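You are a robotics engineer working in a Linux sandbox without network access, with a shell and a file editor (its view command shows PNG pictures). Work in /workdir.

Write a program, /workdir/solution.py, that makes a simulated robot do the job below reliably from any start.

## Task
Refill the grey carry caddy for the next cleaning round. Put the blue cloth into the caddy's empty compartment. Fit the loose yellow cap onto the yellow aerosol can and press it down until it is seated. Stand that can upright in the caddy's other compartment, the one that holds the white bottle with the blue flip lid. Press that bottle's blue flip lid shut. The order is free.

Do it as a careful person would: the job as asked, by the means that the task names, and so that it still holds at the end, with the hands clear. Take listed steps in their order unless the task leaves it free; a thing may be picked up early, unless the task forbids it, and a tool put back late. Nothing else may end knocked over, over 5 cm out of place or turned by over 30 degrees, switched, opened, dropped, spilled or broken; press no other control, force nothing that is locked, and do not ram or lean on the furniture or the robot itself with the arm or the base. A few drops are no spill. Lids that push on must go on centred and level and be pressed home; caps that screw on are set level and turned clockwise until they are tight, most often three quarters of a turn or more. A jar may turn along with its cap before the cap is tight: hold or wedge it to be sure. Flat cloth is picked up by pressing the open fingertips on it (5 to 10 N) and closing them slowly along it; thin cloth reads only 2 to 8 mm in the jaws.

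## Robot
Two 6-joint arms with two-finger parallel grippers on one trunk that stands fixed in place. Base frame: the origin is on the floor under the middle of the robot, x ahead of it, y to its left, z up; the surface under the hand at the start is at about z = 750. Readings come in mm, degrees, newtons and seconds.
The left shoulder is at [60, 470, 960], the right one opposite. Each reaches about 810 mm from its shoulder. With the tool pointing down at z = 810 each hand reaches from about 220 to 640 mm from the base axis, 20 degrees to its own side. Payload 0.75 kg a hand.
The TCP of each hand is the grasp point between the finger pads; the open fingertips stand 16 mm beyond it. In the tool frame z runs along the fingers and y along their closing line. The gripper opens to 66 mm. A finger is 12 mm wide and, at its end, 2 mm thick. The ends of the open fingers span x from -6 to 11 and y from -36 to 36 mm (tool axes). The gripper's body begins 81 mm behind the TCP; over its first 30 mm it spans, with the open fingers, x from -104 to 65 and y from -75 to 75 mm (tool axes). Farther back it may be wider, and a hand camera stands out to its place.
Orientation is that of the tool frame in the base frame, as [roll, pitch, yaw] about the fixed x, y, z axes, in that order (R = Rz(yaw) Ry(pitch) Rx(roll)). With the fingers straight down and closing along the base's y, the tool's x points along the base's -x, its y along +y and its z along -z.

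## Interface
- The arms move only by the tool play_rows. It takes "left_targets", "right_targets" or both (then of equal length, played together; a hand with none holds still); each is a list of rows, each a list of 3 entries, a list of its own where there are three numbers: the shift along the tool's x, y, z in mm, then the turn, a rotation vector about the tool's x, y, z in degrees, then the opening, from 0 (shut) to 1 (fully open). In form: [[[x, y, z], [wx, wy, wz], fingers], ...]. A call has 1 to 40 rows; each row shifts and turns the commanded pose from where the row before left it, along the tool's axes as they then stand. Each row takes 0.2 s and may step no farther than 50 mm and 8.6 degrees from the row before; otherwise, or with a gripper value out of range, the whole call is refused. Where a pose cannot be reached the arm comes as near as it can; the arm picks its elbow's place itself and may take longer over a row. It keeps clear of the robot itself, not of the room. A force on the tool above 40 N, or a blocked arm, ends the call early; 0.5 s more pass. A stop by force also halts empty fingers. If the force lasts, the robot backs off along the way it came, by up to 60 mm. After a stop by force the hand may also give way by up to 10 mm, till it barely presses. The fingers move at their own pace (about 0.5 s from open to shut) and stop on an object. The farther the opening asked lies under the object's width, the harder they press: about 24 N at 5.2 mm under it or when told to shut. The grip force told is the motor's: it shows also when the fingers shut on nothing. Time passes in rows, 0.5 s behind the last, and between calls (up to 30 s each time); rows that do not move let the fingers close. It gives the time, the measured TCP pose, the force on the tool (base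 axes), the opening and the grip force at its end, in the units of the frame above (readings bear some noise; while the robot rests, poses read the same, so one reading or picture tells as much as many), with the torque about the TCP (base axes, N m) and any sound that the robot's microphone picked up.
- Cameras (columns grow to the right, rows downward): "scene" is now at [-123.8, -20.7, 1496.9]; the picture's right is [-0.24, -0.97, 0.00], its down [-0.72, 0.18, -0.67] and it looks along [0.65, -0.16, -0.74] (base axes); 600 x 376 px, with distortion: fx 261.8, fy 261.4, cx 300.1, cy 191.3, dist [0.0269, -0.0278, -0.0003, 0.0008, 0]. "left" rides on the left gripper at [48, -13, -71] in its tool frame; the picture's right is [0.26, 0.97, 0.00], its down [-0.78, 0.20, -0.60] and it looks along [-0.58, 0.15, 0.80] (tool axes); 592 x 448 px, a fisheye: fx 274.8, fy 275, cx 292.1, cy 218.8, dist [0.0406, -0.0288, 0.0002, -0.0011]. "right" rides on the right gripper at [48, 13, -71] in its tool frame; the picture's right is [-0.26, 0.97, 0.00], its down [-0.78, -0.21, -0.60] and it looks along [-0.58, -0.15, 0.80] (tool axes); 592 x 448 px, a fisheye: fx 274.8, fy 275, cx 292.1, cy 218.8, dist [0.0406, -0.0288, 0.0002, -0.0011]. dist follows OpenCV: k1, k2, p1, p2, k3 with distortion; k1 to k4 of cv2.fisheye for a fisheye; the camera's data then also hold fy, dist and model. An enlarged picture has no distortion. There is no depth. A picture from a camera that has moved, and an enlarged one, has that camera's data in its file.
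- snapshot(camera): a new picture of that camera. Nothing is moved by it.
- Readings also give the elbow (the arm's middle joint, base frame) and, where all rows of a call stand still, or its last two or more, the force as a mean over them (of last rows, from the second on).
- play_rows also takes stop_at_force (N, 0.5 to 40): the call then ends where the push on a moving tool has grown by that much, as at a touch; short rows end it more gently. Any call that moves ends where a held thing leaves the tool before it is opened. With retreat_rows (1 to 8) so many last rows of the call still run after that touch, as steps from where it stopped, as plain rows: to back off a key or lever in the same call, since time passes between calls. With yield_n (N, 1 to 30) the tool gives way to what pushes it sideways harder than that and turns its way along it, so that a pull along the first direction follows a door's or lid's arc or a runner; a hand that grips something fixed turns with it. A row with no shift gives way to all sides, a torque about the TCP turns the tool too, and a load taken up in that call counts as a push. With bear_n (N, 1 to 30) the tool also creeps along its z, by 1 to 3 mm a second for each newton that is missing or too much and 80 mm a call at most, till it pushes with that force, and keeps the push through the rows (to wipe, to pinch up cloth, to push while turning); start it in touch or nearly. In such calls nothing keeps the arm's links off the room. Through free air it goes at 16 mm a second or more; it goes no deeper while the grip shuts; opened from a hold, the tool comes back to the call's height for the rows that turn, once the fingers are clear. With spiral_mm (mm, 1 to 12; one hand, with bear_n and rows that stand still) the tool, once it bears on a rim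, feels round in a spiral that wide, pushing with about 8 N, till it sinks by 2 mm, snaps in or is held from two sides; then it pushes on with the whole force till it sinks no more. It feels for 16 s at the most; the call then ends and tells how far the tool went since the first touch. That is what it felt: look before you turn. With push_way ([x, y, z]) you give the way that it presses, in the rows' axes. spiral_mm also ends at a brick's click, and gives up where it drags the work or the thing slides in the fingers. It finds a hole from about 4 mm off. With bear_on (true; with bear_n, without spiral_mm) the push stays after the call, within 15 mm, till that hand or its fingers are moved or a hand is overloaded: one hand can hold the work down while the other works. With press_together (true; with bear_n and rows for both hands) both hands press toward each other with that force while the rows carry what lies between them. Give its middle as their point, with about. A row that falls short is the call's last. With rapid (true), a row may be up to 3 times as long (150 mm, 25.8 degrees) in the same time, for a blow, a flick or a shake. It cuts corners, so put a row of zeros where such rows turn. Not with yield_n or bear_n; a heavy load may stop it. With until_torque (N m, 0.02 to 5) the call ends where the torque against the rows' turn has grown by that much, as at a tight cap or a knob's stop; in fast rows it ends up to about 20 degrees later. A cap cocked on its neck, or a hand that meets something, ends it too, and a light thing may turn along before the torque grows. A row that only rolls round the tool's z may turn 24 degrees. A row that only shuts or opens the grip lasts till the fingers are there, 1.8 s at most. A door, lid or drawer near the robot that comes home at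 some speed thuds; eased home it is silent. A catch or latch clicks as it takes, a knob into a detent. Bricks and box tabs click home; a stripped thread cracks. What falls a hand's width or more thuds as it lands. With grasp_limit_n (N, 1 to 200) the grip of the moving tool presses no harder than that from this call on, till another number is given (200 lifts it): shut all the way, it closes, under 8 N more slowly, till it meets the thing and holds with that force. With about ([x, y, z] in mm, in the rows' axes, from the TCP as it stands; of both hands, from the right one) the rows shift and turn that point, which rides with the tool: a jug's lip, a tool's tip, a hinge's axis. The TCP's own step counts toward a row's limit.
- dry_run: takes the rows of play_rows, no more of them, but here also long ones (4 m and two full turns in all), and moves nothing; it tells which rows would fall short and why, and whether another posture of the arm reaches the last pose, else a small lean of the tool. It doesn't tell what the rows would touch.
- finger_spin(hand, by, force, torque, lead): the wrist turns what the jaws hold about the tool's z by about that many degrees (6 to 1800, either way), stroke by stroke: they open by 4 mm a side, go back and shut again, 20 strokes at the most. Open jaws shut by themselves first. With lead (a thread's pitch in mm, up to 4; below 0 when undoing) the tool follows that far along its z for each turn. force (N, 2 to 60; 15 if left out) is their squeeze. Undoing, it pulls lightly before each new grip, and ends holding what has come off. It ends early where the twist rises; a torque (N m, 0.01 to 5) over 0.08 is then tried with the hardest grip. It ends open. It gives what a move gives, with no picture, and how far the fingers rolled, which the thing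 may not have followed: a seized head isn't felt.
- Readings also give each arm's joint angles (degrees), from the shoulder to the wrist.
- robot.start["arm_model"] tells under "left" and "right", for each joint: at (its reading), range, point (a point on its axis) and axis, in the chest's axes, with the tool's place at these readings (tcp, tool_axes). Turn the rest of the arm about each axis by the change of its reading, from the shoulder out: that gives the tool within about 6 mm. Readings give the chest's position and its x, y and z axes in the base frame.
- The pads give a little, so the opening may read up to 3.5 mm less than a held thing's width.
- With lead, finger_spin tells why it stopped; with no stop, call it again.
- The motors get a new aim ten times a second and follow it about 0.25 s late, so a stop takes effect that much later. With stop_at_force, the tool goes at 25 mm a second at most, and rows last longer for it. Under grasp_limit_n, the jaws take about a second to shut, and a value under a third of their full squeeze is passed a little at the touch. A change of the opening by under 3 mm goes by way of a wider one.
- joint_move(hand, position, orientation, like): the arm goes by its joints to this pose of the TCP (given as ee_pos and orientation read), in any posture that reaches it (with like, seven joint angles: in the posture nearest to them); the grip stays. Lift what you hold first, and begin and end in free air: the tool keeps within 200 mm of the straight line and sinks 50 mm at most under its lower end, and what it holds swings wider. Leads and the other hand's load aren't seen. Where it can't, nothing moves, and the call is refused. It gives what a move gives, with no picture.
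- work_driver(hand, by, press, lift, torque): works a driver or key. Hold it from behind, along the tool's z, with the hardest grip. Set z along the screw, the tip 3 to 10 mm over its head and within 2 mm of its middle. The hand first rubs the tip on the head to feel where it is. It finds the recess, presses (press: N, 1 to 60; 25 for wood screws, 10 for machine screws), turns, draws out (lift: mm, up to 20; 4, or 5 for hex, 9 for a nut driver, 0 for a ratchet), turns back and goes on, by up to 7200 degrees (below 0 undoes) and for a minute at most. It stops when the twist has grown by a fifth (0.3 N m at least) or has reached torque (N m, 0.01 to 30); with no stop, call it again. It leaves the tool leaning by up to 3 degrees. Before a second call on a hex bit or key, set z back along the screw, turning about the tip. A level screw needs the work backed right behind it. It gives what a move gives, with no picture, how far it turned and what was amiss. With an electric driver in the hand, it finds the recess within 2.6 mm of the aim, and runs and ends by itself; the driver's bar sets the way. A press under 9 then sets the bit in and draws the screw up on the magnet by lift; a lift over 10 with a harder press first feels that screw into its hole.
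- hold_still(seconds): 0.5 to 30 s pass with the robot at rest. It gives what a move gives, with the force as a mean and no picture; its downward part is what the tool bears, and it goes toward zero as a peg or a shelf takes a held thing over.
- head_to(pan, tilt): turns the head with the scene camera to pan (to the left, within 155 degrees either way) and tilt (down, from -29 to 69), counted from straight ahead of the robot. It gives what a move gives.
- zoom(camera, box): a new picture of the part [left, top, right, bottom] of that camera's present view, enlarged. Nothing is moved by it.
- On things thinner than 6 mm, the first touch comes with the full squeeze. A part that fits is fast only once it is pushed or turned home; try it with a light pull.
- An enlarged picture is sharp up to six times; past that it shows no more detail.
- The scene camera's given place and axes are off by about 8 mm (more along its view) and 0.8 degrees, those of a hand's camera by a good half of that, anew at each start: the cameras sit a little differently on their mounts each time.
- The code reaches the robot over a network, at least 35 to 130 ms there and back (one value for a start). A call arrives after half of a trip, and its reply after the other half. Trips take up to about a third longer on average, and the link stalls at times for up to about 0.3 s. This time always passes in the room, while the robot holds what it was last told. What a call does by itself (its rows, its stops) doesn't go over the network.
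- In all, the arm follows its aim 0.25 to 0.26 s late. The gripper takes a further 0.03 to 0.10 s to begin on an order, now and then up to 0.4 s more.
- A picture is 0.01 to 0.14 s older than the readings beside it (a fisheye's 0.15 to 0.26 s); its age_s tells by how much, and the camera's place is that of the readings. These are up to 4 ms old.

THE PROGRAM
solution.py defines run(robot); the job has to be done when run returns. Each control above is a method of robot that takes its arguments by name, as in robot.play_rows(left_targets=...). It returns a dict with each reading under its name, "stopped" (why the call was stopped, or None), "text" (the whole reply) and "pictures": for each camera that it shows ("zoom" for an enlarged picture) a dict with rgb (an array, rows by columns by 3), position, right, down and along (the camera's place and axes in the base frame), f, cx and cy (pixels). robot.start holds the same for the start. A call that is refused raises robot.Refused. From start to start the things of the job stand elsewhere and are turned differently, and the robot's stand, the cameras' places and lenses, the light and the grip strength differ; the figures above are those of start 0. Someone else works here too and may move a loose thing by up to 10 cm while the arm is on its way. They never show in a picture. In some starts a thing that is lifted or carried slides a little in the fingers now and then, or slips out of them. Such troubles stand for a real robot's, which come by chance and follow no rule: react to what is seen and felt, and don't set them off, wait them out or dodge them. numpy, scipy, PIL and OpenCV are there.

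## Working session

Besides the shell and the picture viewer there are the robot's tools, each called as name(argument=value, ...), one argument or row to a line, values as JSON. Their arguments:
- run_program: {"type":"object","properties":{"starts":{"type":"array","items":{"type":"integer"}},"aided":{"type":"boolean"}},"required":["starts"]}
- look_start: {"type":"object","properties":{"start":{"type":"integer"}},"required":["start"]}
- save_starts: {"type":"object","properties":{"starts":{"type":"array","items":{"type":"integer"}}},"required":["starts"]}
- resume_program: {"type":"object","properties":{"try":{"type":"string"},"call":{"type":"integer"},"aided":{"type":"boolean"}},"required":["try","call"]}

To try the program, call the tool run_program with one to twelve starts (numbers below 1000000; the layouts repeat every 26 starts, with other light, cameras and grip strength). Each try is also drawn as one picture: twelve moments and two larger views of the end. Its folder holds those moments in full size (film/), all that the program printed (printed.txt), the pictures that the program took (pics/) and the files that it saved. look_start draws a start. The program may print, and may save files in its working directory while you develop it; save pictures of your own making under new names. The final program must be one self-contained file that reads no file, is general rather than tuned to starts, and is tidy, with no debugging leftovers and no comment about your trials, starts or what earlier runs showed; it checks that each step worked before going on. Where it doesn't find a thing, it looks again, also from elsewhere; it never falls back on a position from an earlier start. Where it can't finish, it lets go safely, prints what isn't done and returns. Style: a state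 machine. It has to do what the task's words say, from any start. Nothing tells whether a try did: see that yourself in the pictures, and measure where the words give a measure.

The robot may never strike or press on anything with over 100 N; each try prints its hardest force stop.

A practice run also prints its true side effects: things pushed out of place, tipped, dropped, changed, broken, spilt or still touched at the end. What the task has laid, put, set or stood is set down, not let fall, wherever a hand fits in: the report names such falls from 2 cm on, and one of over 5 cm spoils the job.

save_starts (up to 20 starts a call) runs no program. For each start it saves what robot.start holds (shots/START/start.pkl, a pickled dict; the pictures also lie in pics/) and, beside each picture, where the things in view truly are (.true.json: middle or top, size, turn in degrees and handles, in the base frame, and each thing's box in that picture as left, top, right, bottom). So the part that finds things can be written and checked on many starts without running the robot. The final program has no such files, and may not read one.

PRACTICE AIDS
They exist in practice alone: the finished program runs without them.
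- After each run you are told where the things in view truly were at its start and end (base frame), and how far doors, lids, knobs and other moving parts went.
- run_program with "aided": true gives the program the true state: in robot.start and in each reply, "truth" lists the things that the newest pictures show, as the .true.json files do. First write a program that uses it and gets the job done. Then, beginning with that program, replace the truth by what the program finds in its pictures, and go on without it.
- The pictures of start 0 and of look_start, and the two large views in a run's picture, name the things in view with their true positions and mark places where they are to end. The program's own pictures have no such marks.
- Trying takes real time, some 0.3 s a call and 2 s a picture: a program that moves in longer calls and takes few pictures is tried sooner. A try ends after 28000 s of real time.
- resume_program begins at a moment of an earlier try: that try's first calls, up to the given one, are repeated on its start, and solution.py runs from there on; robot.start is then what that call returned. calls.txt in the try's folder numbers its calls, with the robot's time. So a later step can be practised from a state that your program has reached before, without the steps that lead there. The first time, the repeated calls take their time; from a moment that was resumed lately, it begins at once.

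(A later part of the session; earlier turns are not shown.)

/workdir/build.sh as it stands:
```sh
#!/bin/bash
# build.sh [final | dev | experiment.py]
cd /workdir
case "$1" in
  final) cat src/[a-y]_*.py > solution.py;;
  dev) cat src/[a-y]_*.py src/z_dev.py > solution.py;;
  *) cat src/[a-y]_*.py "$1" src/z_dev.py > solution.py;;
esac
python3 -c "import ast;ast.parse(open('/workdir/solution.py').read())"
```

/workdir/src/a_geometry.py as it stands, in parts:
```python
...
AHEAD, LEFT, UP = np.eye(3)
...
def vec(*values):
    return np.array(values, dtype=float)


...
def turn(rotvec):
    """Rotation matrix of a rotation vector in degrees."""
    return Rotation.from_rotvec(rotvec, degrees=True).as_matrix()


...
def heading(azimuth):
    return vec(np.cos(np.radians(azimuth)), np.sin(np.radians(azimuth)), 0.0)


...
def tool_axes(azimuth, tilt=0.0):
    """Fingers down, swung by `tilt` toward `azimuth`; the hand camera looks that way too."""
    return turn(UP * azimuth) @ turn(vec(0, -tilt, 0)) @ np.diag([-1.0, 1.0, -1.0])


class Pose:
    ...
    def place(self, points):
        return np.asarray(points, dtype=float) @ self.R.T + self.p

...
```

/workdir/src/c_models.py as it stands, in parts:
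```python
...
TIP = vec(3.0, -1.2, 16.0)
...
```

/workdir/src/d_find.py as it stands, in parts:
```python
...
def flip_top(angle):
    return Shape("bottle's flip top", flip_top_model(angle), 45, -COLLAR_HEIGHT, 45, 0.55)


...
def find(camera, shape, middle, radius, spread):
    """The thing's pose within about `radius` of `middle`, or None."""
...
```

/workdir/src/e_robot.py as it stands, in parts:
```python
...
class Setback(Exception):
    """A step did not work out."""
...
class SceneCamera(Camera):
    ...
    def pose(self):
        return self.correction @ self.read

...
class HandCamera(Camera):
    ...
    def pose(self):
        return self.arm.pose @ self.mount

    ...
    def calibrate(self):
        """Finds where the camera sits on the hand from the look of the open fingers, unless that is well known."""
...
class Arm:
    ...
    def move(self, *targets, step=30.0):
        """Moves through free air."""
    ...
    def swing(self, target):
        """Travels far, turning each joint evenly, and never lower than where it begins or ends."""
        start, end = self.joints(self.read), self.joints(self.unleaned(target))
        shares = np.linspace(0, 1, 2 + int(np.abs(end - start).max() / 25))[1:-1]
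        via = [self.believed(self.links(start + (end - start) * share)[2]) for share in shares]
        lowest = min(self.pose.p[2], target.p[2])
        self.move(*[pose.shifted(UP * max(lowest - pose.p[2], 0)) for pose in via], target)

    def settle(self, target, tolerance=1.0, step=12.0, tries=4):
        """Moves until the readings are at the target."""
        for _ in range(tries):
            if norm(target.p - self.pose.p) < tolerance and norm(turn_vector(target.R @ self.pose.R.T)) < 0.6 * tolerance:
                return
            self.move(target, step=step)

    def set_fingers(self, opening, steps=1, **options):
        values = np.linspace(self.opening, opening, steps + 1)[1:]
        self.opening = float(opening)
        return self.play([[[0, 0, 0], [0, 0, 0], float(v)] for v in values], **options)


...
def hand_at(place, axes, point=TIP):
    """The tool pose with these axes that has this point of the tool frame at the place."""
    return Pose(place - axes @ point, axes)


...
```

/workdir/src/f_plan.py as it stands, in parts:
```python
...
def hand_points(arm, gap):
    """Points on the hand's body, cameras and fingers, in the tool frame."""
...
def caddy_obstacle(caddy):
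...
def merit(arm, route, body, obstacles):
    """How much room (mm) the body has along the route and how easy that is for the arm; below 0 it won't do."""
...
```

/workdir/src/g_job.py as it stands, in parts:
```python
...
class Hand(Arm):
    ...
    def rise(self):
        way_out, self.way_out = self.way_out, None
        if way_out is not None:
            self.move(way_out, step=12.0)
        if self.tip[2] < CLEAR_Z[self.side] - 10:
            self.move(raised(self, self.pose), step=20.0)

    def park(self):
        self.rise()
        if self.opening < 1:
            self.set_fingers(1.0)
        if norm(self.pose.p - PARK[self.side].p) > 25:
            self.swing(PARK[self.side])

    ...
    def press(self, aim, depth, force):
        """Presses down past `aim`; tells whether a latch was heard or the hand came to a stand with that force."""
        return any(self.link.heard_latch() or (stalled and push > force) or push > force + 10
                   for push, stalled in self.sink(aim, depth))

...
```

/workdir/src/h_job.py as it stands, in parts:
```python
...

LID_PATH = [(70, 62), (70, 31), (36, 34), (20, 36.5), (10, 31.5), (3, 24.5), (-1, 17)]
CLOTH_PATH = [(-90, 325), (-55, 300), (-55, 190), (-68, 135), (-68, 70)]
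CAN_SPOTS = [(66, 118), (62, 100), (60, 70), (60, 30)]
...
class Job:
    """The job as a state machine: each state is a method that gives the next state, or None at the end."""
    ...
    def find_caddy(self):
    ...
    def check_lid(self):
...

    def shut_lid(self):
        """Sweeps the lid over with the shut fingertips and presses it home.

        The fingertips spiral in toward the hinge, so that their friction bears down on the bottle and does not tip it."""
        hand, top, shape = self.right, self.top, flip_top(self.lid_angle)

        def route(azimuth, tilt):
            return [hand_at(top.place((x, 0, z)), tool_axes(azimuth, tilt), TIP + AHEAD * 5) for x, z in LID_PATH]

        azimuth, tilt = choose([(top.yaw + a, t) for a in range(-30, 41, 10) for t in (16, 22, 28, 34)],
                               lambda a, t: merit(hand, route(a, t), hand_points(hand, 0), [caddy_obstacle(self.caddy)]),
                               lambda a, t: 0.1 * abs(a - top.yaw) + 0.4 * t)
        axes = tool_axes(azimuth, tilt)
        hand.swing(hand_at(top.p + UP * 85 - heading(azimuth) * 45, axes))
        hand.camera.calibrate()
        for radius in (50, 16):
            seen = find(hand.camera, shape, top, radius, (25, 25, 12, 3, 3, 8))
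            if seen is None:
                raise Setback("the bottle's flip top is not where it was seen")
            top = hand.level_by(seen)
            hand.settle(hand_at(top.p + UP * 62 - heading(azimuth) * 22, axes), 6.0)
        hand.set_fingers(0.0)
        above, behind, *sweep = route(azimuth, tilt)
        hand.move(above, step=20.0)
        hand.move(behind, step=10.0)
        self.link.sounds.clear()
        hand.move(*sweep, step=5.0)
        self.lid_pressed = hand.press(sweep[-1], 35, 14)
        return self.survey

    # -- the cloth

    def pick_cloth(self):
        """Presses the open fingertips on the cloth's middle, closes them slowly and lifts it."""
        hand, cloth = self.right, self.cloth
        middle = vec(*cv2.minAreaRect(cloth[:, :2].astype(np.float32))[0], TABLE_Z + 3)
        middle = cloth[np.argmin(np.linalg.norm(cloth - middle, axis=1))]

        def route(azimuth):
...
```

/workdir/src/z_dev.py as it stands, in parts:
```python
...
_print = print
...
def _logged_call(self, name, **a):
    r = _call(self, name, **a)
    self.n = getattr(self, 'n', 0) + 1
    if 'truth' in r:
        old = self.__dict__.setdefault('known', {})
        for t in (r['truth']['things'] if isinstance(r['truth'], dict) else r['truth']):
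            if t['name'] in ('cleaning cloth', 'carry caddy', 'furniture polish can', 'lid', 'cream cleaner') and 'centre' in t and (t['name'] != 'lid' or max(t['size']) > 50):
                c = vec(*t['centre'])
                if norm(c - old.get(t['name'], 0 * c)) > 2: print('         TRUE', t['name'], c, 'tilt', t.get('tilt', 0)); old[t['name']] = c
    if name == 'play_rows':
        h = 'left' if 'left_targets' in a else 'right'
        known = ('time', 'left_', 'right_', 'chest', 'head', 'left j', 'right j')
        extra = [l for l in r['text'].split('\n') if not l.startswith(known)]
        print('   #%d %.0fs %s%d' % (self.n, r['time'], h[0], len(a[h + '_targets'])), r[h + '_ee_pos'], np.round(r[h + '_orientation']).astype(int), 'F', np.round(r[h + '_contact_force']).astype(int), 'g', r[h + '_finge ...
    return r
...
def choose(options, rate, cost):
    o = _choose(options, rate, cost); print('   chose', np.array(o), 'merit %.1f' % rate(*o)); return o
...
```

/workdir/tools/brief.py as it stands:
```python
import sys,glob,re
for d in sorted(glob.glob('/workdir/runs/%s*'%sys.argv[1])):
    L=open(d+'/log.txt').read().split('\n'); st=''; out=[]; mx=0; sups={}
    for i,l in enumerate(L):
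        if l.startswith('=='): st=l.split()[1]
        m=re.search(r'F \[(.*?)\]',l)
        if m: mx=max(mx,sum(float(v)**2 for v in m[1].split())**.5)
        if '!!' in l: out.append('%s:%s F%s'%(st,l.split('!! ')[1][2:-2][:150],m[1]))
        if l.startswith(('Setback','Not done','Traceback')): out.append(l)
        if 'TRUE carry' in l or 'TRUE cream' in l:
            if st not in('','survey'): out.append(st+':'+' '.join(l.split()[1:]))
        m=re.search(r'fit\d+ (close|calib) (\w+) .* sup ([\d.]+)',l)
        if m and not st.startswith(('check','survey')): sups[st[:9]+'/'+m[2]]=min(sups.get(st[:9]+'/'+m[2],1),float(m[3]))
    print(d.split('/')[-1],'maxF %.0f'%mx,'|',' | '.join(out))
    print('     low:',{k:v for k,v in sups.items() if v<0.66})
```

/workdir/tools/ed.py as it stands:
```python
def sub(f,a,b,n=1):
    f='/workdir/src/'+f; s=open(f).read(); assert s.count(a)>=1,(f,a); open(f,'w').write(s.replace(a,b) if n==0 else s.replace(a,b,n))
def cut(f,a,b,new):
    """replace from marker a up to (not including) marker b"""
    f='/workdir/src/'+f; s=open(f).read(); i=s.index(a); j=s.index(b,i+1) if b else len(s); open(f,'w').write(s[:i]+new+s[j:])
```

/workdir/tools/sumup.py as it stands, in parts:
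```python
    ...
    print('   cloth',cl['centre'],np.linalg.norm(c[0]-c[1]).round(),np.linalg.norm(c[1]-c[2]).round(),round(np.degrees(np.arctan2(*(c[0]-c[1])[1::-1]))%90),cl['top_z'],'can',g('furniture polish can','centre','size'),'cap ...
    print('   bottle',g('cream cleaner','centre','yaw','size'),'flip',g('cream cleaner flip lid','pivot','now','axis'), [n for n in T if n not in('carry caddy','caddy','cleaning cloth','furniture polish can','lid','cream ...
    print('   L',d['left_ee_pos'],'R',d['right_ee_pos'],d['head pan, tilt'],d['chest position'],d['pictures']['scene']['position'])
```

```bash
cd /workdir && python3 - <<'E'
import sys; sys.path.insert(0,'tools')
from ed import *
cut('h_job.py','LID_PATH =','CLOTH_PATH','LID_PATH = [(62, -45, 30), (62, 0, 6), (54, 0, 7), (30, 0, 30), (18, 0, 32), (6, 0, 27), (-2, 0, 17)]\n')
cut('h_job.py','    def shut_lid','    # -- the cloth','''    def shut_lid(self):
        """Sweeps the lid over with the shut fingertips and presses it home.

        The hand leans to the side and rises with the lid's end, so that this cannot jam under it and tip the bottle."""
        hand, top, shape = self.right, self.top, flip_top(self.lid_angle)

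        def axes(side, tilt):
            return turn(heading(top.yaw) * side) @ tool_axes(top.yaw, tilt)

        def route(*leans):
            return [hand_at(top.place(place), axes(*leans), TIP + AHEAD * 5) for place in LID_PATH]

        leans = choose([(side, tilt) for side in (45, 50, 55) for tilt in range(-10, 21, 5)],
                       lambda *o: merit(hand, route(*o), hand_points(hand, 0), [caddy_obstacle(self.caddy)]),
                       lambda side, tilt: 0.2 * side + 1.1 * tilt)
        hand.swing(hand_at(top.p + UP * 25, axes(*leans), vec(-20, 0, 110)))
        hand.camera.calibrate()
        for radius in (50, 16):
            seen = find(hand.camera, shape, top, radius, (25, 25, 12, 3, 3, 8))
            if seen is None:
                raise Setback("the bottle's flip top is not where it was seen")
            top = hand.level_by(seen)
            hand.settle(hand_at(top.p + UP * 10, axes(*leans), vec(-15, 0, 80)), 6.0)
        hand.set_fingers(0.0)
        beside, behind, *sweep = route(*leans)
        hand.move(beside, step=15.0)
        hand.settle(behind, 2.5, 10.0)
        self.link.sounds.clear()
        hand.move(*sweep, step=5.0)
        if hand.pose.p[2] > sweep[-1].p[2] + 9:
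            raise Setback("the flip lid did not go down")
        self.lid_pressed = hand.press(sweep[-1], 35, 14)
        return self.survey

''')
E
cat > exp6.py <<'E'
def run(robot):
    J = Job(robot)
    for h in (J.right, J.left): h.park()
    J.caddy = J.find_caddy(); J.check_lid()
    hand = J.right
    dr = hand.drive
    J.slow = False
    def rep(r):
        T = {t['name']: t for t in r['truth']}
        l = T.get('cream cleaner flip lid', {})
        _print('c', np.round(hand.pose.place(TIP + AHEAD * 5) - J.seen_top.p).astype(int), 'lid', l.get('now'), l.get('pivot'), 'tilt', T.get('cream cleaner', {}).get('tilt'), 'F', np.round(hand.force).astype(int), J.link.sounds)
    ld = hand.lead
    def lead(targets, step, start=None):
        if len(targets) > 3:
            for t in targets:
                r = ld([t], step); rep(r)
            return r
        r = ld(targets, step, start)
        if step <= 10: rep(r)
        return r
    hand.lead = lead
    lb = hand.level_by
    def level_by(t):
        J.seen_top = lb(t); return J.seen_top
    hand.level_by = level_by
    try:
        J.shut_lid()
    except Setback as e: _print(e)
    hand.rise()
E
./build.sh exp6.py
```

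```text
(no output)
```

run_program(
  starts=[1,5,8,10,15],
  aided=true,
)

```text
start 1: the program ran to its end; ended at 31 s after 27 calls; force stops 0; side effects: none; picture: runs/020_start1/film.png
truly, at the start (base frame, mm): cleaning cloth middle [320.0, -502.0, 753.0], its own corners [[182.0, -382.0, 753.0], [199.0, -638.0, 753.0], [457.0, -622.0, 754.0], [440.0, -365.0, 755.0]], 100% lying open; caddy top [331.0, -140.0, 755.0], turned -90.0 degrees; furniture polish can middle [338.0, 102.0, 847.0], turned 39.0 degrees; caddy top [448.0, -140.0, 755.0], turned -90.0 degrees; cream cleaner flip lid middle [482.0, -251.0, 977.0], turned to 120.0 degrees (shut 0.0, open 150.0); cream cleaner middle [448.0, -250.0, 857.0], turned -90.0 degrees; carry caddy middle [390.0, -140.0, 856.0], turned -90.0 degrees
truly, at the end (base frame, mm): cleaning cloth middle [320.0, -502.0, 753.0], its own corners [[182.0, -382.0, 753.0], [199.0, -638.0, 753.0], [457.0, -622.0, 754.0], [440.0, -365.0, 755.0]], 100% lying open; caddy top [331.0, -140.0, 755.0], turned -90.0 degrees; furniture polish can middle [338.0, 102.0, 847.0], turned 39.0 degrees; caddy top [448.0, -140.0, 755.0], turned -90.0 degrees; cream cleaner flip lid middle [448.0, -251.0, 965.0], turned to -0.0 degrees (shut 0.0, open 150.0); cream cleaner middle [448.0, -250.0, 857.0], turned -90.0 degrees; carry caddy middle [390.0, -140.0, 856.0], turned -90.0 degrees; paper cup middle [570.0, -80.0, 806.0], turned -90.0 degrees; lid middle [760.0, -70.0, 960.0], turned -90.0 degrees; spray bottle trigger middle [713.0, -540.0, 975.0], turned to -0.0 degrees (shut 0.0, open 20.0); sponge middle [550.0, -540.0, 766.0]; water bottle middle [760.0, -70.0, 856.0], turned -90.0 degrees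; empty can middle [660.0, 10.0, 807.0], turned -90.0 degrees; spare bin bag middle [508.0, 75.0, 761.0]
truly, parts that move: cream cleaner flip lid turns from 0 (shut) to 150 (open) degrees: 120 at the start, -0 to 120 on the way, -0 at the end; spray bottle trigger turns from 0 (shut) to 20 (open) degrees: -0 at the start, -0 to -0 on the way, -0 at the end
c [61  5  5] lid 120.0 [468.0, -251.0, 961.0] tilt 0 F [3 0 6] []
c [54  5  2] lid 120.0 [468.0, -251.0, 961.0] tilt 0 F [22  3  1] []
c [31  2 27] lid 88.1 [468.0, -251.0, 961.0] tilt 0 F [19  3 -1] []
c [18  0 30] lid 62.5 [468.0, -251.0, 961.0] tilt 0 F [19  2  1] []
c [ 6 -1 26] lid 37.9 [468.0, -251.0, 961.0] tilt 0 F [19  2  1] []
c [-2 -1 16] lid 10.9 [468.0, -251.0, 961.0] tilt 0 F [18  2  0] []
c [-3  1 16] lid 10.3 [468.0, -251.0, 961.0] tilt 0 F [-6 -2  2] []
c [-2  1 15] lid 7.9 [468.0, -251.0, 961.0] tilt 0 F [3 0 6] []
c [-2  1 13] lid -0.0 [468.0, -251.0, 961.0] tilt 0 F [3 0 6] ['heard: click']

start 5: the program ran to its end; ended at 33 s after 25 calls; force stops 0; side effects: none; picture: runs/020_start5/film.png
truly, at the start (base frame, mm): cleaning cloth middle [320.0, -452.0, 753.0], its own corners [[182.0, -332.0, 753.0], [199.0, -588.0, 753.0], [457.0, -572.0, 754.0], [440.0, -315.0, 755.0]], 100% lying open; caddy top [331.0, -90.0, 755.0], turned -90.0 degrees; furniture polish can middle [265.0, 304.0, 847.0], turned 174.0 degrees; cream cleaner flip lid middle [482.0, -201.0, 977.0], turned to 120.0 degrees (shut 0.0, open 150.0); carry caddy middle [390.0, -90.0, 856.0], turned -90.0 degrees; cream cleaner middle [448.0, -200.0, 857.0], turned -90.0 degrees; lid middle [370.0, 270.0, 776.0], turned -90.0 degrees
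truly, at the end (base frame, mm): cleaning cloth middle [320.0, -452.0, 753.0], its own corners [[182.0, -332.0, 753.0], [199.0, -588.0, 753.0], [457.0, -572.0, 754.0], [440.0, -315.0, 755.0]], 100% lying open; caddy top [331.0, -90.0, 755.0], turned -90.0 degrees; furniture polish can middle [265.0, 304.0, 847.0], turned 174.0 degrees; cream cleaner flip lid middle [448.0, -201.0, 965.0], turned to -0.0 degrees (shut 0.0, open 150.0); cream cleaner middle [448.0, -200.0, 857.0], turned -90.0 degrees; carry caddy middle [390.0, -90.0, 856.0], turned -90.0 degrees; paper cup middle [570.0, -30.0, 806.0], turned -90.0 degrees; lid middle [760.0, -20.0, 960.0], turned -90.0 degrees; spray bottle trigger middle [713.0, -490.0, 975.0], turned to -0.0 degrees (shut 0.0, open 20.0); sponge middle [550.0, -490.0, 766.0]; water bottle middle [760.0, -20.0, 856.0], turned -90.0 degrees; empty can middle [660.0, 60.0, 807.0], turned -90.0 degrees; lid middle [370.0, 270.0, 776.0], turned -90.0 degrees; spare bin bag middle [508.0, 125.0, 761.0]; spray bottle middle [750.0, -490.0, 885.0], turned 0.0 degrees
truly, parts that move: cream cleaner flip lid turns from 0 (shut) to 150 (open) degrees: 120 at the start, -0 to 120 on the way, -0 at the end; spray bottle trigger turns from 0 (shut) to 20 (open) degrees: -0 at the start, -0 to -0 on the way, -0 at the end
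c [63  2  6] lid 120.0 [468.0, -201.0, 961.0] tilt 0 F [-5 -2  1] []
c [54  0  2] lid 120.0 [468.0, -201.0, 961.0] tilt 0 F [24  4  0] []
c [29 -1 26] lid 89.7 [468.0, -201.0, 961.0] tilt 0 F [22  4  0] []
c [17  0 28] lid 62.9 [468.0, -201.0, 961.0] tilt 0 F [22  4  1] []
c [ 5 -1 25] lid 35.2 [468.0, -201.0, 961.0] tilt 0 F [21  4  0] []
c [-3 -2 15] lid 7.4 [468.0, -201.0, 961.0] tilt 0 F [20  4  0] []
c [-3  0 13] lid -0.0 [468.0, -201.0, 961.0] tilt 0 F [8 1 4] ['heard: click']

start 8: the program ran to its end; ended at 33 s after 25 calls; force stops 0; side effects: none; picture: runs/020_start8/film.png
truly, at the start (base frame, mm): cleaning cloth middle [370.0, -452.0, 753.0], its own corners [[232.0, -332.0, 753.0], [249.0, -588.0, 753.0], [507.0, -572.0, 754.0], [490.0, -315.0, 755.0]], 100% lying open; caddy top [381.0, -90.0, 755.0], turned -90.0 degrees; furniture polish can middle [260.0, 201.0, 847.0], turned -56.0 degrees; cream cleaner flip lid middle [532.0, -201.0, 977.0], turned to 120.0 degrees (shut 0.0, open 150.0); cream cleaner middle [498.0, -200.0, 857.0], turned -90.0 degrees; carry caddy middle [440.0, -90.0, 856.0], turned -90.0 degrees; lid middle [420.0, 270.0, 776.0], turned -90.0 degrees
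truly, at the end (base frame, mm): cleaning cloth middle [370.0, -452.0, 753.0], its own corners [[232.0, -332.0, 753.0], [249.0, -588.0, 753.0], [507.0, -572.0, 754.0], [490.0, -315.0, 755.0]], 100% lying open; caddy top [381.0, -90.0, 755.0], turned -90.0 degrees; furniture polish can middle [260.0, 201.0, 847.0], turned -56.0 degrees; cream cleaner flip lid middle [498.0, -201.0, 965.0], turned to -0.0 degrees (shut 0.0, open 150.0); cream cleaner middle [498.0, -200.0, 857.0], turned -90.0 degrees; carry caddy middle [440.0, -90.0, 856.0], turned -90.0 degrees; paper cup middle [620.0, -30.0, 806.0], turned -90.0 degrees; lid middle [810.0, -20.0, 960.0], turned -90.0 degrees; sponge middle [600.0, -490.0, 766.0]; water bottle middle [810.0, -20.0, 856.0], turned -90.0 degrees; empty can middle [710.0, 60.0, 807.0], turned -90.0 degrees; spare bin bag middle [558.0, 125.0, 761.0]; lid middle [420.0, 270.0, 776.0], turned -90.0 degrees
truly, parts that move: cream cleaner flip lid turns from 0 (shut) to 150 (open) degrees: 120 at the start, -0 to 120 on the way, -0 at the end; spray bottle trigger turns from 0 (shut) to 20 (open) degrees: -0 at the start, -0 to -0 on the way, -0 at the end
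c [62 -1  8] lid 120.0 [518.0, -201.0, 961.0] tilt 0 F [-20  -5   0] []
c [55  0  0] lid 120.0 [518.0, -201.0, 961.0] tilt 0 F [23  3 -2] []
c [32  1 25] lid 93.8 [518.0, -201.0, 961.0] tilt 0 F [24  4  0] []
c [20  1 28] lid 68.3 [518.0, -201.0, 961.0] tilt 0 F [23  4  0] []
c [ 8  1 23] lid 33.3 [518.0, -201.0, 961.0] tilt 0 F [22  4 -1] []
c [-1  2 14] lid -0.0 [518.0, -201.0, 961.0] tilt 0 F [22  4 -1] ['heard: click']
c [-1  2 14] lid -0.0 [518.0, -201.0, 961.0] tilt 0 F [19  4  4] ['heard: click']

start 10: the program ran to its end; ended at 31 s after 25 calls; force stops 0; side effects: none; picture: runs/020_start10/film.png
truly, at the start (base frame, mm): cleaning cloth middle [370.0, -502.0, 753.0], its own corners [[233.0, -382.0, 753.0], [250.0, -638.0, 753.0], [507.0, -622.0, 754.0], [490.0, -365.0, 755.0]], 100% lying open; caddy top [381.0, -140.0, 755.0], turned -90.0 degrees; furniture polish can middle [338.0, 115.0, 847.0], turned 180.0 degrees; cream cleaner flip lid middle [532.0, -251.0, 977.0], turned to 120.0 degrees (shut 0.0, open 150.0); cream cleaner middle [498.0, -250.0, 857.0], turned -90.0 degrees; carry caddy middle [440.0, -140.0, 856.0], turned -90.0 degrees
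truly, at the end (base frame, mm): cleaning cloth middle [370.0, -502.0, 753.0], its own corners [[233.0, -382.0, 753.0], [250.0, -638.0, 753.0], [507.0, -622.0, 754.0], [490.0, -365.0, 755.0]], 100% lying open; caddy top [381.0, -140.0, 755.0], turned -90.0 degrees; furniture polish can middle [338.0, 115.0, 847.0], turned 180.0 degrees; caddy top [498.0, -139.0, 755.0], turned -90.0 degrees; cream cleaner flip lid middle [498.0, -251.0, 965.0], turned to -0.0 degrees (shut 0.0, open 150.0); cream cleaner middle [498.0, -250.0, 857.0], turned -90.0 degrees; carry caddy middle [440.0, -140.0, 856.0], turned -90.0 degrees; paper cup middle [620.0, -80.0, 806.0], turned -90.0 degrees; lid middle [810.0, -70.0, 960.0], turned -90.0 degrees; sponge middle [600.0, -540.0, 766.0]; water bottle middle [810.0, -70.0, 856.0], turned -90.0 degrees; empty can middle [710.0, 10.0, 807.0], turned -90.0 degrees; spare bin bag middle [558.0, 75.0, 761.0]; spray bottle middle [800.0, -540.0, 885.0], turned 0.0 degrees
truly, parts that move: cream cleaner flip lid turns from 0 (shut) to 150 (open) degrees: 120 at the start, -0 to 120 on the way, -0 at the end; spray bottle trigger turns from 0 (shut) to 20 (open) degrees: -0 at the start, -0 to -0 on the way, -0 at the end
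c [61  0  6] lid 120.0 [518.0, -251.0, 961.0] tilt 0 F [ 1 -1  5] []
c [54  0  0] lid 120.0 [518.0, -251.0, 961.0] tilt 0 F [22  1 -2] []
c [32 -1 26] lid 92.8 [518.0, -251.0, 961.0] tilt 0 F [17  2 -4] []
c [20  0 29] lid 67.4 [518.0, -251.0, 961.0] tilt 0 F [19  0 -1] []
c [ 8 -1 24] lid 36.2 [518.0, -251.0, 961.0] tilt 0 F [19  0 -1] []
c [ 0 -1 14] lid -0.0 [518.0, -251.0, 961.0] tilt 0 F [18  1 -2] ['heard: click']
c [-1  1 12] lid -0.0 [518.0, -250.0, 961.0] tilt 0 F [16  0  4] ['heard: click']

start 15: the program ran to its end; ended at 34 s after 25 calls; force stops 0; side effects: none; picture: runs/020_start15/film.png
truly, at the start (base frame, mm): cleaning cloth middle [370.0, -402.0, 753.0], its own corners [[233.0, -282.0, 753.0], [250.0, -538.0, 753.0], [507.0, -522.0, 754.0], [490.0, -265.0, 755.0]], 100% lying open; caddy top [381.0, -40.0, 755.0], turned -90.0 degrees; furniture polish can middle [227.0, 172.0, 847.0], turned 98.0 degrees; cream cleaner flip lid middle [532.0, -151.0, 977.0], turned to 120.0 degrees (shut 0.0, open 150.0); carry caddy middle [440.0, -40.0, 856.0], turned -90.0 degrees; cream cleaner middle [498.0, -150.0, 857.0], turned -90.0 degrees
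truly, at the end (base frame, mm): cleaning cloth middle [370.0, -402.0, 753.0], its own corners [[233.0, -282.0, 753.0], [250.0, -538.0, 753.0], [507.0, -522.0, 754.0], [490.0, -265.0, 755.0]], 100% lying open; caddy top [381.0, -40.0, 755.0], turned -90.0 degrees; furniture polish can middle [227.0, 172.0, 847.0], turned 98.0 degrees; caddy top [498.0, -39.0, 755.0], turned -90.0 degrees; cream cleaner flip lid middle [498.0, -151.0, 965.0], turned to -0.0 degrees (shut 0.0, open 150.0); cream cleaner middle [498.0, -150.0, 857.0], turned -90.0 degrees; carry caddy middle [440.0, -40.0, 856.0], turned -90.0 degrees; paper cup middle [620.0, 20.0, 806.0], turned -90.0 degrees; lid middle [810.0, 30.0, 960.0], turned -90.0 degrees; sponge middle [600.0, -440.0, 766.0]; lid middle [420.0, 320.0, 776.0], turned -90.0 degrees; water bottle middle [810.0, 30.0, 856.0], turned -90.0 degrees; empty can middle [710.0, 110.0, 807.0], turned -90.0 degrees; spare bin bag middle [558.0, 175.0, 761.0]
truly, parts that move: cream cleaner flip lid turns from 0 (shut) to 150 (open) degrees: 120 at the start, -0 to 120 on the way, -0 at the end; spray bottle trigger turns from 0 (shut) to 20 (open) degrees: -0 at the start, -0 to -0 on the way, -0 at the end
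c [61  6  7] lid 120.0 [518.0, -151.0, 961.0] tilt 0 F [-21  -7  -1] []
c [55  6 -1] lid 115.9 [518.0, -151.0, 961.0] tilt 0 F [25  7 -1] []
c [31  3 23] lid 72.4 [518.0, -151.0, 961.0] tilt 0 F [22  6 -1] []
c [19  1 26] lid 51.3 [518.0, -151.0, 961.0] tilt 0 F [22  5  0] []
c [ 8  0 23] lid 26.8 [518.0, -151.0, 961.0] tilt 0 F [21  5 -1] []
c [-1 -1 12] lid -0.0 [518.0, -151.0, 961.0] tilt 0 F [21  5 -2] ['heard: click']
c [-2  1 13] lid -0.0 [518.0, -151.0, 961.0] tilt 0 F [14  3  4] ['heard: click']
```

```bash
cd /workdir && python3 - <<'E'
import sys; sys.path.insert(0,'tools')
from ed import *
cut('h_job.py','LID_PATH =','CLOTH_PATH','LID_PATH = [(63, -45, 30), (63, 0, 8), (55, 0, 10), (30, 0, 32), (18, 0, 34), (6, 0, 29), (-1, 0, 22)]\n')
sub('h_job.py','hand.press(sweep[-1], 35, 14)','hand.press(sweep[-1], 38, 14)')
E
./build.sh dev; cp -r src bak/src_021
```

```text
(no output)
```

run_program(
  starts=[40,41,42,43,44,45,46,47],
)

```text
start 40: the program ran to its end; ended at 202 s after 160 calls; force stops 0; side effects: none; picture: runs/021_start40/film.png
truly, at the start (base frame, mm): cleaning cloth middle [320.0, -402.0, 753.0], its own corners [[182.0, -282.0, 753.0], [199.0, -538.0, 753.0], [457.0, -522.0, 754.0], [440.0, -265.0, 755.0]], 100% lying open; caddy top [331.0, -40.0, 755.0], turned -90.0 degrees; furniture polish can middle [260.0, 230.0, 847.0], turned -84.0 degrees; cream cleaner flip lid middle [482.0, -151.0, 977.0], turned to 120.0 degrees (shut 0.0, open 150.0); cream cleaner middle [448.0, -150.0, 857.0], turned -90.0 degrees; carry caddy middle [390.0, -40.0, 856.0], turned -90.0 degrees; lid middle [370.0, 320.0, 776.0], turned -90.0 degrees
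truly, at the end (base frame, mm): cleaning cloth middle [321.0, -81.0, 783.0], its own corners [[278.0, -105.0, 787.0], [347.0, -136.0, 757.0], [381.0, -52.0, 759.0], [283.0, -6.0, 790.0]], 20% lying open; caddy top [332.0, -40.0, 755.0], turned -90.0 degrees; furniture polish can middle [459.0, 75.0, 852.0], turned -89.0 degrees; cream cleaner flip lid middle [448.0, -151.0, 965.0], turned to -0.0 degrees (shut 0.0, open 150.0)
truly, parts that move: cream cleaner flip lid turns from 0 (shut) to 150 (open) degrees: 120 at the start, -0 to 120 on the way, -0 at the end; spray bottle trigger turns from 0 (shut) to 20 (open) degrees: -0 at the start, -0 to -0 on the way, -0 at the end

start 41: the program ran to its end; ended at 197 s after 154 calls; force stops 0; side effects: none; picture: runs/021_start41/film.png
truly, at the start (base frame, mm): cleaning cloth middle [370.0, -402.0, 753.0], its own corners [[233.0, -282.0, 753.0], [250.0, -538.0, 753.0], [507.0, -522.0, 754.0], [490.0, -265.0, 755.0]], 100% lying open; caddy top [381.0, -40.0, 755.0], turned -90.0 degrees; furniture polish can middle [227.0, 172.0, 847.0], turned 98.0 degrees; cream cleaner flip lid middle [532.0, -151.0, 977.0], turned to 120.0 degrees (shut 0.0, open 150.0); cream cleaner middle [498.0, -150.0, 857.0], turned -90.0 degrees; carry caddy middle [440.0, -40.0, 856.0], turned -90.0 degrees
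truly, at the end (base frame, mm): cleaning cloth middle [380.0, -111.0, 788.0], its own corners [[351.0, -171.0, 757.0], [404.0, -186.0, 757.0], [410.0, -105.0, 757.0], [334.0, -86.0, 758.0]], 22% lying open; furniture polish can middle [507.0, 78.0, 853.0], turned 98.0 degrees; cream cleaner flip lid middle [498.0, -151.0, 964.0], turned to -0.0 degrees (shut 0.0, open 150.0)
truly, parts that move: cream cleaner flip lid turns from 0 (shut) to 150 (open) degrees: 120 at the start, -0 to 120 on the way, -0 at the end; spray bottle trigger turns from 0 (shut) to 20 (open) degrees: -0 at the start, -0 to -0 on the way, -0 at the end

start 42: the program ran to its end; ended at 216 s after 167 calls; force stops 0; side effects: none; picture: runs/021_start42/film.png
truly, at the start (base frame, mm): cleaning cloth middle [320.0, -452.0, 753.0], its own corners [[182.0, -332.0, 753.0], [199.0, -588.0, 753.0], [457.0, -572.0, 754.0], [440.0, -315.0, 755.0]], 100% lying open; caddy top [331.0, -90.0, 755.0], turned -90.0 degrees; furniture polish can middle [243.0, 262.0, 847.0], turned 156.0 degrees; cream cleaner flip lid middle [482.0, -201.0, 977.0], turned to 120.0 degrees (shut 0.0, open 150.0); cream cleaner middle [448.0, -200.0, 857.0], turned -90.0 degrees; carry caddy middle [390.0, -90.0, 856.0], turned -90.0 degrees; lid middle [370.0, 270.0, 776.0], turned -90.0 degrees; spare bin bag middle [508.0, 125.0, 761.0]
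truly, at the end (base frame, mm): cleaning cloth middle [324.0, -95.0, 789.0], its own corners [[318.0, -162.0, 757.0], [347.0, -120.0, 760.0], [346.0, -68.0, 761.0], [285.0, -53.0, 765.0]], 21% lying open; caddy top [332.0, -90.0, 755.0], turned -90.0 degrees; furniture polish can middle [457.0, 27.0, 853.0], turned 162.0 degrees; cream cleaner flip lid middle [448.0, -201.0, 965.0], turned to -0.0 degrees (shut 0.0, open 150.0)
truly, parts that move: cream cleaner flip lid turns from 0 (shut) to 150 (open) degrees: 120 at the start, -0 to 120 on the way, -0 at the end; spray bottle trigger turns from 0 (shut) to 20 (open) degrees: -0 at the start, -0 to -0 on the way, -0 at the end

start 43: the program ran to its end; ended at 196 s after 153 calls; force stops 0; side effects: none; picture: runs/021_start43/film.png
truly, at the start (base frame, mm): cleaning cloth middle [320.0, -452.0, 753.0], its own corners [[182.0, -332.0, 753.0], [199.0, -588.0, 753.0], [457.0, -572.0, 754.0], [440.0, -315.0, 755.0]], 100% lying open; caddy top [331.0, -90.0, 755.0], turned -90.0 degrees; furniture polish can middle [254.0, 321.0, 847.0], turned 113.0 degrees; cream cleaner flip lid middle [482.0, -201.0, 977.0], turned to 120.0 degrees (shut 0.0, open 150.0); cream cleaner middle [448.0, -200.0, 857.0], turned -90.0 degrees; carry caddy middle [390.0, -90.0, 856.0], turned -90.0 degrees; lid middle [370.0, 270.0, 776.0], turned -90.0 degrees; spare bin bag middle [508.0, 125.0, 761.0]
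truly, at the end (base frame, mm): cleaning cloth middle [334.0, -87.0, 782.0], its own corners [[299.0, -136.0, 757.0], [361.0, -144.0, 757.0], [381.0, -47.0, 764.0], [309.0, -57.0, 760.0]], 21% lying open; caddy top [332.0, -90.0, 755.0], turned -90.0 degrees; furniture polish can middle [438.0, 31.0, 853.0], turned 93.0 degrees; cream cleaner flip lid middle [448.0, -201.0, 964.0], turned to -0.0 degrees (shut 0.0, open 150.0)
truly, parts that move: cream cleaner flip lid turns from 0 (shut) to 150 (open) degrees: 120 at the start, -0 to 120 on the way, -0 at the end; spray bottle trigger turns from 0 (shut) to 20 (open) degrees: -0 at the start, -0 to -0 on the way, -0 at the end

start 44: the program ran to its end; ended at 200 s after 157 calls; force stops 0; side effects: none; picture: runs/021_start44/film.png
truly, at the start (base frame, mm): cleaning cloth middle [320.0, -402.0, 753.0], its own corners [[183.0, -282.0, 753.0], [200.0, -538.0, 753.0], [457.0, -522.0, 754.0], [440.0, -265.0, 755.0]], 100% lying open; caddy top [331.0, -40.0, 755.0], turned -90.0 degrees; furniture polish can middle [334.0, 236.0, 847.0], turned 19.0 degrees; cream cleaner flip lid middle [482.0, -151.0, 977.0], turned to 120.0 degrees (shut 0.0, open 150.0); cream cleaner middle [448.0, -150.0, 857.0], turned -90.0 degrees; carry caddy middle [390.0, -40.0, 856.0], turned -90.0 degrees; lid middle [370.0, 320.0, 776.0], turned -90.0 degrees
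truly, at the end (base frame, mm): cleaning cloth middle [333.0, -69.0, 785.0], its own corners [[307.0, -81.0, 757.0], [381.0, -89.0, 761.0], [374.0, -60.0, 763.0], [281.0, -54.0, 760.0]], 21% lying open; caddy top [332.0, -40.0, 755.0], turned -90.0 degrees; furniture polish can middle [460.0, 76.0, 853.0], turned -5.0 degrees; caddy top [449.0, -40.0, 755.0], turned -90.0 degrees; cream cleaner flip lid middle [448.0, -151.0, 965.0], turned to -0.0 degrees (shut 0.0, open 150.0)
truly, parts that move: cream cleaner flip lid turns from 0 (shut) to 150 (open) degrees: 120 at the start, -0 to 120 on the way, -0 at the end; spray bottle trigger turns from 0 (shut) to 20 (open) degrees: -0 at the start, -0 to -0 on the way, -0 at the end

start 45: the program ran to its end; ended at 240 s after 191 calls; force stops 0; side effects: none; picture: runs/021_start45/film.png
truly, at the start (base frame, mm): cleaning cloth middle [370.0, -452.0, 753.0], its own corners [[232.0, -332.0, 753.0], [249.0, -588.0, 753.0], [507.0, -572.0, 754.0], [490.0, -315.0, 755.0]], 100% lying open; caddy top [381.0, -90.0, 755.0], turned -90.0 degrees; furniture polish can middle [271.0, 298.0, 847.0], turned 70.0 degrees; cream cleaner flip lid middle [532.0, -201.0, 977.0], turned to 120.0 degrees (shut 0.0, open 150.0); cream cleaner middle [498.0, -200.0, 857.0], turned -90.0 degrees; carry caddy middle [440.0, -90.0, 856.0], turned -90.0 degrees; lid middle [420.0, 270.0, 776.0], turned -90.0 degrees
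truly, at the end (base frame, mm): cleaning cloth middle [381.0, -150.0, 787.0], its own corners [[349.0, -193.0, 757.0], [420.0, -195.0, 757.0], [424.0, -161.0, 763.0], [374.0, -92.0, 762.0]], 20% lying open; furniture polish can middle [271.0, 298.0, 847.0], turned 70.0 degrees; cream cleaner flip lid middle [498.0, -201.0, 965.0], turned to -0.0 degrees (shut 0.0, open 150.0); lid middle [271.0, 298.0, 940.0], turned -149.0 degrees
truly, parts that move: cream cleaner flip lid turns from 0 (shut) to 150 (open) degrees: 120 at the start, -0 to 120 on the way, -0 at the end; spray bottle trigger turns from 0 (shut) to 20 (open) degrees: -0 at the start, -0 to -0 on the way, -0 at the end
Setback in pick_can: the capped can is now 42 mm from where it was seen.
Setback in pick_can: the capped can is now 42 mm from where it was seen.
Setback in pick_can: the capped can is now 41 mm from where it was seen.
Setback in pick_can: the capped can is now 42 mm from where it was seen.
Setback in pick_can: the capped can is now 41 mm from where it was seen.
Setback in pick_can: the capped can is now 42 mm from where it was seen.
Not done: the can does not stand capped in the caddy.

start 46: the program ran to its end; ended at 204 s after 161 calls; force stops 0; side effects: none; picture: runs/021_start46/film.png
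truly, at the start (base frame, mm): cleaning cloth middle [370.0, -452.0, 753.0], its own corners [[233.0, -332.0, 753.0], [250.0, -588.0, 753.0], [507.0, -572.0, 754.0], [490.0, -315.0, 755.0]], 100% lying open; caddy top [381.0, -90.0, 755.0], turned -90.0 degrees; furniture polish can middle [245.0, 117.0, 847.0], turned 95.0 degrees; cream cleaner flip lid middle [532.0, -201.0, 977.0], turned to 120.0 degrees (shut 0.0, open 150.0); cream cleaner middle [498.0, -200.0, 857.0], turned -90.0 degrees; carry caddy middle [440.0, -90.0, 856.0], turned -90.0 degrees; lid middle [420.0, 270.0, 776.0], turned -90.0 degrees
truly, at the end (base frame, mm): cleaning cloth middle [381.0, -119.0, 789.0], its own corners [[352.0, -136.0, 757.0], [408.0, -195.0, 757.0], [401.0, -121.0, 757.0], [331.0, -64.0, 759.0]], 18% lying open; furniture polish can middle [512.0, 28.0, 852.0], turned 96.0 degrees; cream cleaner flip lid middle [498.0, -201.0, 964.0], turned to -0.0 degrees (shut 0.0, open 150.0)
truly, parts that move: cream cleaner flip lid turns from 0 (shut) to 150 (open) degrees: 120 at the start, -0 to 120 on the way, -0 at the end; spray bottle trigger turns from 0 (shut) to 20 (open) degrees: -0 at the start, -0 to -0 on the way, -0 at the end
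Setback in pick_can: the capped can is not where it was seen.

start 47: the program ran to its end; ended at 192 s after 153 calls; force stops 0; side effects: none; picture: runs/021_start47/film.png
truly, at the start (base frame, mm): cleaning cloth middle [320.0, -452.0, 753.0], its own corners [[182.0, -332.0, 753.0], [199.0, -588.0, 753.0], [457.0, -572.0, 754.0], [440.0, -315.0, 755.0]], 100% lying open; caddy top [331.0, -90.0, 755.0], turned -90.0 degrees; furniture polish can middle [348.0, 177.0, 847.0], turned -104.0 degrees; cream cleaner flip lid middle [482.0, -201.0, 977.0], turned to 120.0 degrees (shut 0.0, open 150.0); cream cleaner middle [448.0, -200.0, 857.0], turned -90.0 degrees; carry caddy middle [390.0, -90.0, 856.0], turned -90.0 degrees; lid middle [370.0, 270.0, 776.0], turned -90.0 degrees; spare bin bag middle [508.0, 125.0, 761.0]
truly, at the end (base frame, mm): cleaning cloth middle [323.0, -95.0, 785.0], its own corners [[287.0, -181.0, 757.0], [363.0, -145.0, 759.0], [340.0, -136.0, 761.0], [273.0, -6.0, 841.0]], 20% lying open; caddy top [332.0, -90.0, 755.0], turned -90.0 degrees; furniture polish can middle [457.0, 27.0, 853.0], turned -129.0 degrees; cream cleaner flip lid middle [448.0, -201.0, 965.0], turned to -0.0 degrees (shut 0.0, open 150.0)
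truly, parts that move: cream cleaner flip lid turns from 0 (shut) to 150 (open) degrees: 120 at the start, -0 to 120 on the way, -0 at the end; spray bottle trigger turns from 0 (shut) to 20 (open) degrees: -0 at the start, -0 to -0 on the way, -0 at the end
```

```bash
cd /workdir; python3 tools/brief.py 021; awk '/== fit_cap/{f=1} f' runs/021_start45/log.txt | cut -c1-200 | sed -n 1,75p
```

```text
021_start40 maxF 24 | shut_lid:heard: click F5 0 7 | fit_cap:heard: snap F 1 -1 14
     low: {'stand_can/seated_cap': 0.64}
021_start41 maxF 27 | shut_lid:heard: click F19  6 -1 | fit_cap:heard: snap F 1 -3 18
     low: {'pick_cap/fingers': 0.52, 'pick_can/capped_can': 0.59}
021_start42 maxF 26 | shut_lid:heard: click F-4 -1  4 | fit_cap:heard: snap F 2 -2 17
     low: {'pick_can/capped_can': 0.5}
021_start43 maxF 26 | shut_lid:heard: click F4 0 6 | fit_cap:heard: snap F 2 -3 20
     low: {'pick_cap/cap': 0.64, 'pick_can/capped_can': 0.49}
021_start44 maxF 21 | shut_lid:heard: click F3 0 5 | fit_cap:heard: snap F 2 -2 16
     low: {}
021_start45 maxF 22 | shut_lid:heard: click F4 0 5 | fit_cap:heard: snap F 0  1 15 | Setback in pick_can: the capped can is now 42 mm from where it was seen. | Setback in pick_can: the capped can is now 42 mm from where it was seen. | Setback in pick_can: the capped can is now 41 mm from where it was seen. | Setback in pick_can: the capped can is now 42 mm from where it was seen. | Setback in pick_can: the capped can is now 41 mm from where it was seen. | Setback in pick_can: the capped can is now 42 mm from where it was seen. | Not done: the can does not stand capped in the caddy.
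     low: {'pick_cap/fingers': 0.64, 'pick_can/fingers': 0.6}
021_start46 maxF 31 | shut_lid:heard: click F12  2  2 | fit_cap:heard: snap F 2 -4 14 | Setback in pick_can: the capped can is not where it was seen.
     low: {'pick_cap/fingers': 0.6, 'pick_can/capped_can': 0.49}
021_start47 maxF 24 | shut_lid:heard: click F2 1 5 | fit_cap:heard: snap F 7 -4 17
     low: {'fit_cap/can': 0.65}
== fit_cap 120s
   chose [-37.9] merit 60.0
   #81 123s l11 [336.6, 346.8, 1025.6] [177  10 142] F [12 -7  4] g 56.0  
      fit34 close cap [335.2 345.5 984. ] tilt [ -0.5  -0.1 -57.9] sup 0.89 vis 0.79 moved [-0.2 -0.6 -0.3]
      fit35 wide can [264.3 294.6 748.4] tilt [ 0.6  1.1 -0. ] sup 0.56 vis 1.00 moved [0. 0. 0.]
      fit36 close can [262.5 291.6 750.2] tilt [-0.8  1.8 -0. ] sup 0.70 vis 1.00 moved [-1.8 -3.1  1.8]
   #85 127s l9 [273.6, 296.7, 999.1] [178   9 142] F [10 -7  4] g 56.0  
      fit37 close cap [272.  295.7 957.8] tilt [ -0.1   0.1 -58.6] sup 0.86 vis 0.79 moved [-0.6 -0.5  0.1]
      fit38 close can [273.6 294.6 748.6] tilt [-0.3 -0.1 -0. ] sup 0.81 vis 0.53 moved [ 2.4 -0.9  1.3]
   #88 129s l4 [274.2, 295.7, 973.2] [178   9 142] F [0 0 7] g 56.0  
   #89 130s l2 [274.1, 296.1, 971.4] [178   9 142] F [ 10 -11   2] g 56.0  
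      fit39 close cap [272.6 294.8 930.4] tilt [ -0.2  -0.8 -58.2] sup 0.84 vis 0.79 moved [-0.3 -0.5  0.2]
      fit40 close can [272.8 295.6 749.3] tilt [-0.1 -0.1 -0. ] sup 0.82 vis 0.46 moved [-0.4 -0.4  0.8]
   #92 132s l2 [274.7, 296.2, 966.4] [179   9 142] F [-1 -1  7] g 56.0  
   #93 133s l2 [274.7, 296.9, 961.8] [178   9 142] F [1 2 7] g 56.0  
   #94 134s l2 [274.1, 297.4, 959.3] [178   9 142] F [0 0 6] g 56.0  
   #95 135s l2 [274.5, 296.8, 956.8] [178   9 142] F [0 0 7] g 56.0  
   #96 136s l2 [275.9, 295.5, 956.3] [178   9 142] F [ 0  1 10] g 56.0  
   #97 137s l2 [275.8, 295.2, 955.3] [178   9 142] F [ 0  1 15] g 56.0  !! ['heard: snap']
   #98 138s l2 [276.0, 295.0, 955.3] [178   9 142] F [ 1 -2 15] g 56.0  
   #99 139s l1 [276.0, 295.0, 955.4] [178   9 142] F [1 0 0] g 56.0  
   #100 140s l3 [276.0, 295.0, 955.4] [178   9 142] F [ 1 -1 -1] g 66.0  
== survey 140s
   #101 142s l7 [268.1, 303.6, 1023.1] [179   9 141] F [ 2 -3 -9] g 66.0  
   #102 145s l9 [281.4, 501.3, 1127.8] [ 180    0 -180] F [ -9  -2 -10] g 66.0  
      fit41 close caddy [ 465.4 -110.6  750.1] tilt [-0.  -0.  -0.3] sup 0.72 vis 1.00 moved [-0.2  0.   0.1]
== check_lid 145s
      fit42 wide flip_top [ 524.6 -221.8  959.4] tilt [-0.  -0.1 -0.3] sup 0.93 vis 1.00 moved [0. 0. 0.]
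      fit43 wide flip_top [ 536.  -225.8  958.9] tilt [-0.  -0.  -0.3] sup 0.34 vis 1.00 moved [0. 0. 0.]
      fit44 wide flip_top [ 536.  -225.8  959. ] tilt [-0.  -0.  -0.3] sup 0.34 vis 1.00 moved [0. 0. 0.]
   -> None {'caddy': array([ 465.4, -110.6,  750. ]), 'top': array([ 523.2, -221.3,  960.5]), 'can': array([302.8, 281.1, 750. ]), 'cap': array([450.1, 250.2, 750. ])} 0
== check_cloth 145s
      cloth in 727 out 0  
   -> None {'caddy': array([ 465.4, -110.6,  750. ]), 'top': array([ 523.2, -221.3,  960.5]), 'can': array([302.8, 281.1, 750. ]), 'cap': array([450.1, 250.2, 750. ])} 0
== check_can 145s
      fit45 wide capped_can [300.1 279.6 748.7] tilt [ 0.2 -0.2 -0. ] sup 0.56 vis 1.00 moved [0. 0. 0.]
      fit46 close capped_can [302.5 280.7 746.5] tilt [ 0.1 -0.3  0. ] sup 0.69 vis 1.00 moved [ 2.3  1.1 -2.2]
      fit47 close seated_cap [303.3 279.2 746.5] tilt [-0.3 -0.5  0. ] sup 0.74 vis 1.00 moved [ 0.8 -1.5  0. ]
   -> pick_can {'caddy': array([ 465.4, -110.6,  750. ]), 'top': array([ 523.2, -221.3,  960.5]), 'can': array([302.5, 280.7, 750. ]), 'cap': array([450.1, 250.2, 750. ])} 0
== pick_can 145s
      plan_can tilt 35 merit -125.5 (-70, (66, 118))
      plan_can tilt 42 merit -103.6 (-70, (66, 118))
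      plan_can tilt 49 merit -3.5 (-75, (66, 118))
      plan_can tilt 56 merit 8.9 (-85, (66, 118))
      plan_can tilt 63 merit 14.3 (-85, (66, 118))
      plan_can tilt 70 merit 17.2 (-90, (66, 118))
   chose [-110   70] merit 94.5
   #110 153s l25 [337.2, 380.3, 1011.1] [-177   68   71] F [-1 -1  4] g 66.0  
      fit48 calib fingers [ 0.6  1.3 -1.5] tilt [-0.3 -0.1  0.6] sup 0.60 vis 0.98 moved [-0.4  0.3  0.5]
      fit49 wide capped_can [256.3 298.7 752.5] tilt [-0.4  2.4 -0. ] sup 0.61 vis 0.80 moved [0. 0. 0.]
      fit50 close capped_can [259.  298.5 750.7] tilt [0.  1.3 0. ] sup 0.83 vis 0.64 moved [ 2.7 -0.2 -1.8]
Setback in pick_can: the capped can is now 42 mm from where it was seen.
== recover 153s
   #115 155s l1 [337.0, 380.3, 1010.9] [-176   68   72] F [-2 -2  4] g 66.0  
== survey 155s
   #116 161s l25 [279.2, 502.9, 1130.4] [ 180    0 -180] F [ 3  3 -8] g 66.0  
      fit51 close caddy [ 465.5 -110.7  750.1] tilt [-0.  -0.  -0.3] sup 0.74 vis 1.00 moved [ 0.  -0.   0.1]
== check_lid 161s
      fit52 wide flip_top [ 525. -222.  959.] tilt [-0.1 -0.1 -0.3] sup 0.98 vis 1.00 moved [0. 0. 0.]
      fit53 wide flip_top [ 536.1 -225.8  958.8] tilt [-0.  -0.  -0.3] sup 0.35 vis 1.00 moved [0. 0. 0.]
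      fit54 wide flip_top [ 536.1 -225.8  958.9] tilt [-0.  -0.  -0.3] sup 0.35 vis 1.00 moved [0. 0. 0.]
   -> None {'caddy': array([ 465.5, -110.7,  750. ]), 'top': array([ 523.2, -221.3,  960.5]), 'can': array([302.5, 280.7, 750. ]), 'cap': array([450.1, 250.2, 750. ])} 0
== check_cloth 161s
      cloth in 750 out 0  
   -> None {'caddy': array([ 465.5, -110.7,  750. ]), 'top': array([ 523.2, -221.3,  960.5]), 'can': array([302.5, 280.7, 750. ]), 'cap': array([450.1, 250.2, 750. ])} 0
== check_can 161s
      fit55 wide capped_can [300.  279.7 748.6] tilt [ 0.2 -0.3  0. ] sup 0.64 vis 1.00 moved [0. 0. 0.]
      fit56 close capped_can [302.2 280.5 746.9] tilt [ 0.1 -0.3  0. ] sup 0.66 vis 1.00 moved [ 2.2  0.8 -1.8]
      fit57 close seated_cap [301.8 281.4 746.5] tilt [ 0.3 -0.1 -0. ] sup 0.75 vis 1.00 moved [-0.4  0.8 -0.4]
   -> pick_can {'caddy': array([ 465.5, -110.7,  750. ]), 'top': array([ 523.2, -221.3,  960.5]), 'can': array([302.2, 280.5, 750. ]), 'cap': array([450.1, 250.2, 750. ])} 0
== pick_can 161s
      plan_can tilt 35 merit -125.5 (-70, (66, 118))
      plan_can tilt 42 merit -105.4 (-70, (66, 118))
      plan_can tilt 49 merit -3.5 (-75, (66, 118))
      plan_can tilt 56 merit 7.9 (-85, (66, 118))
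```

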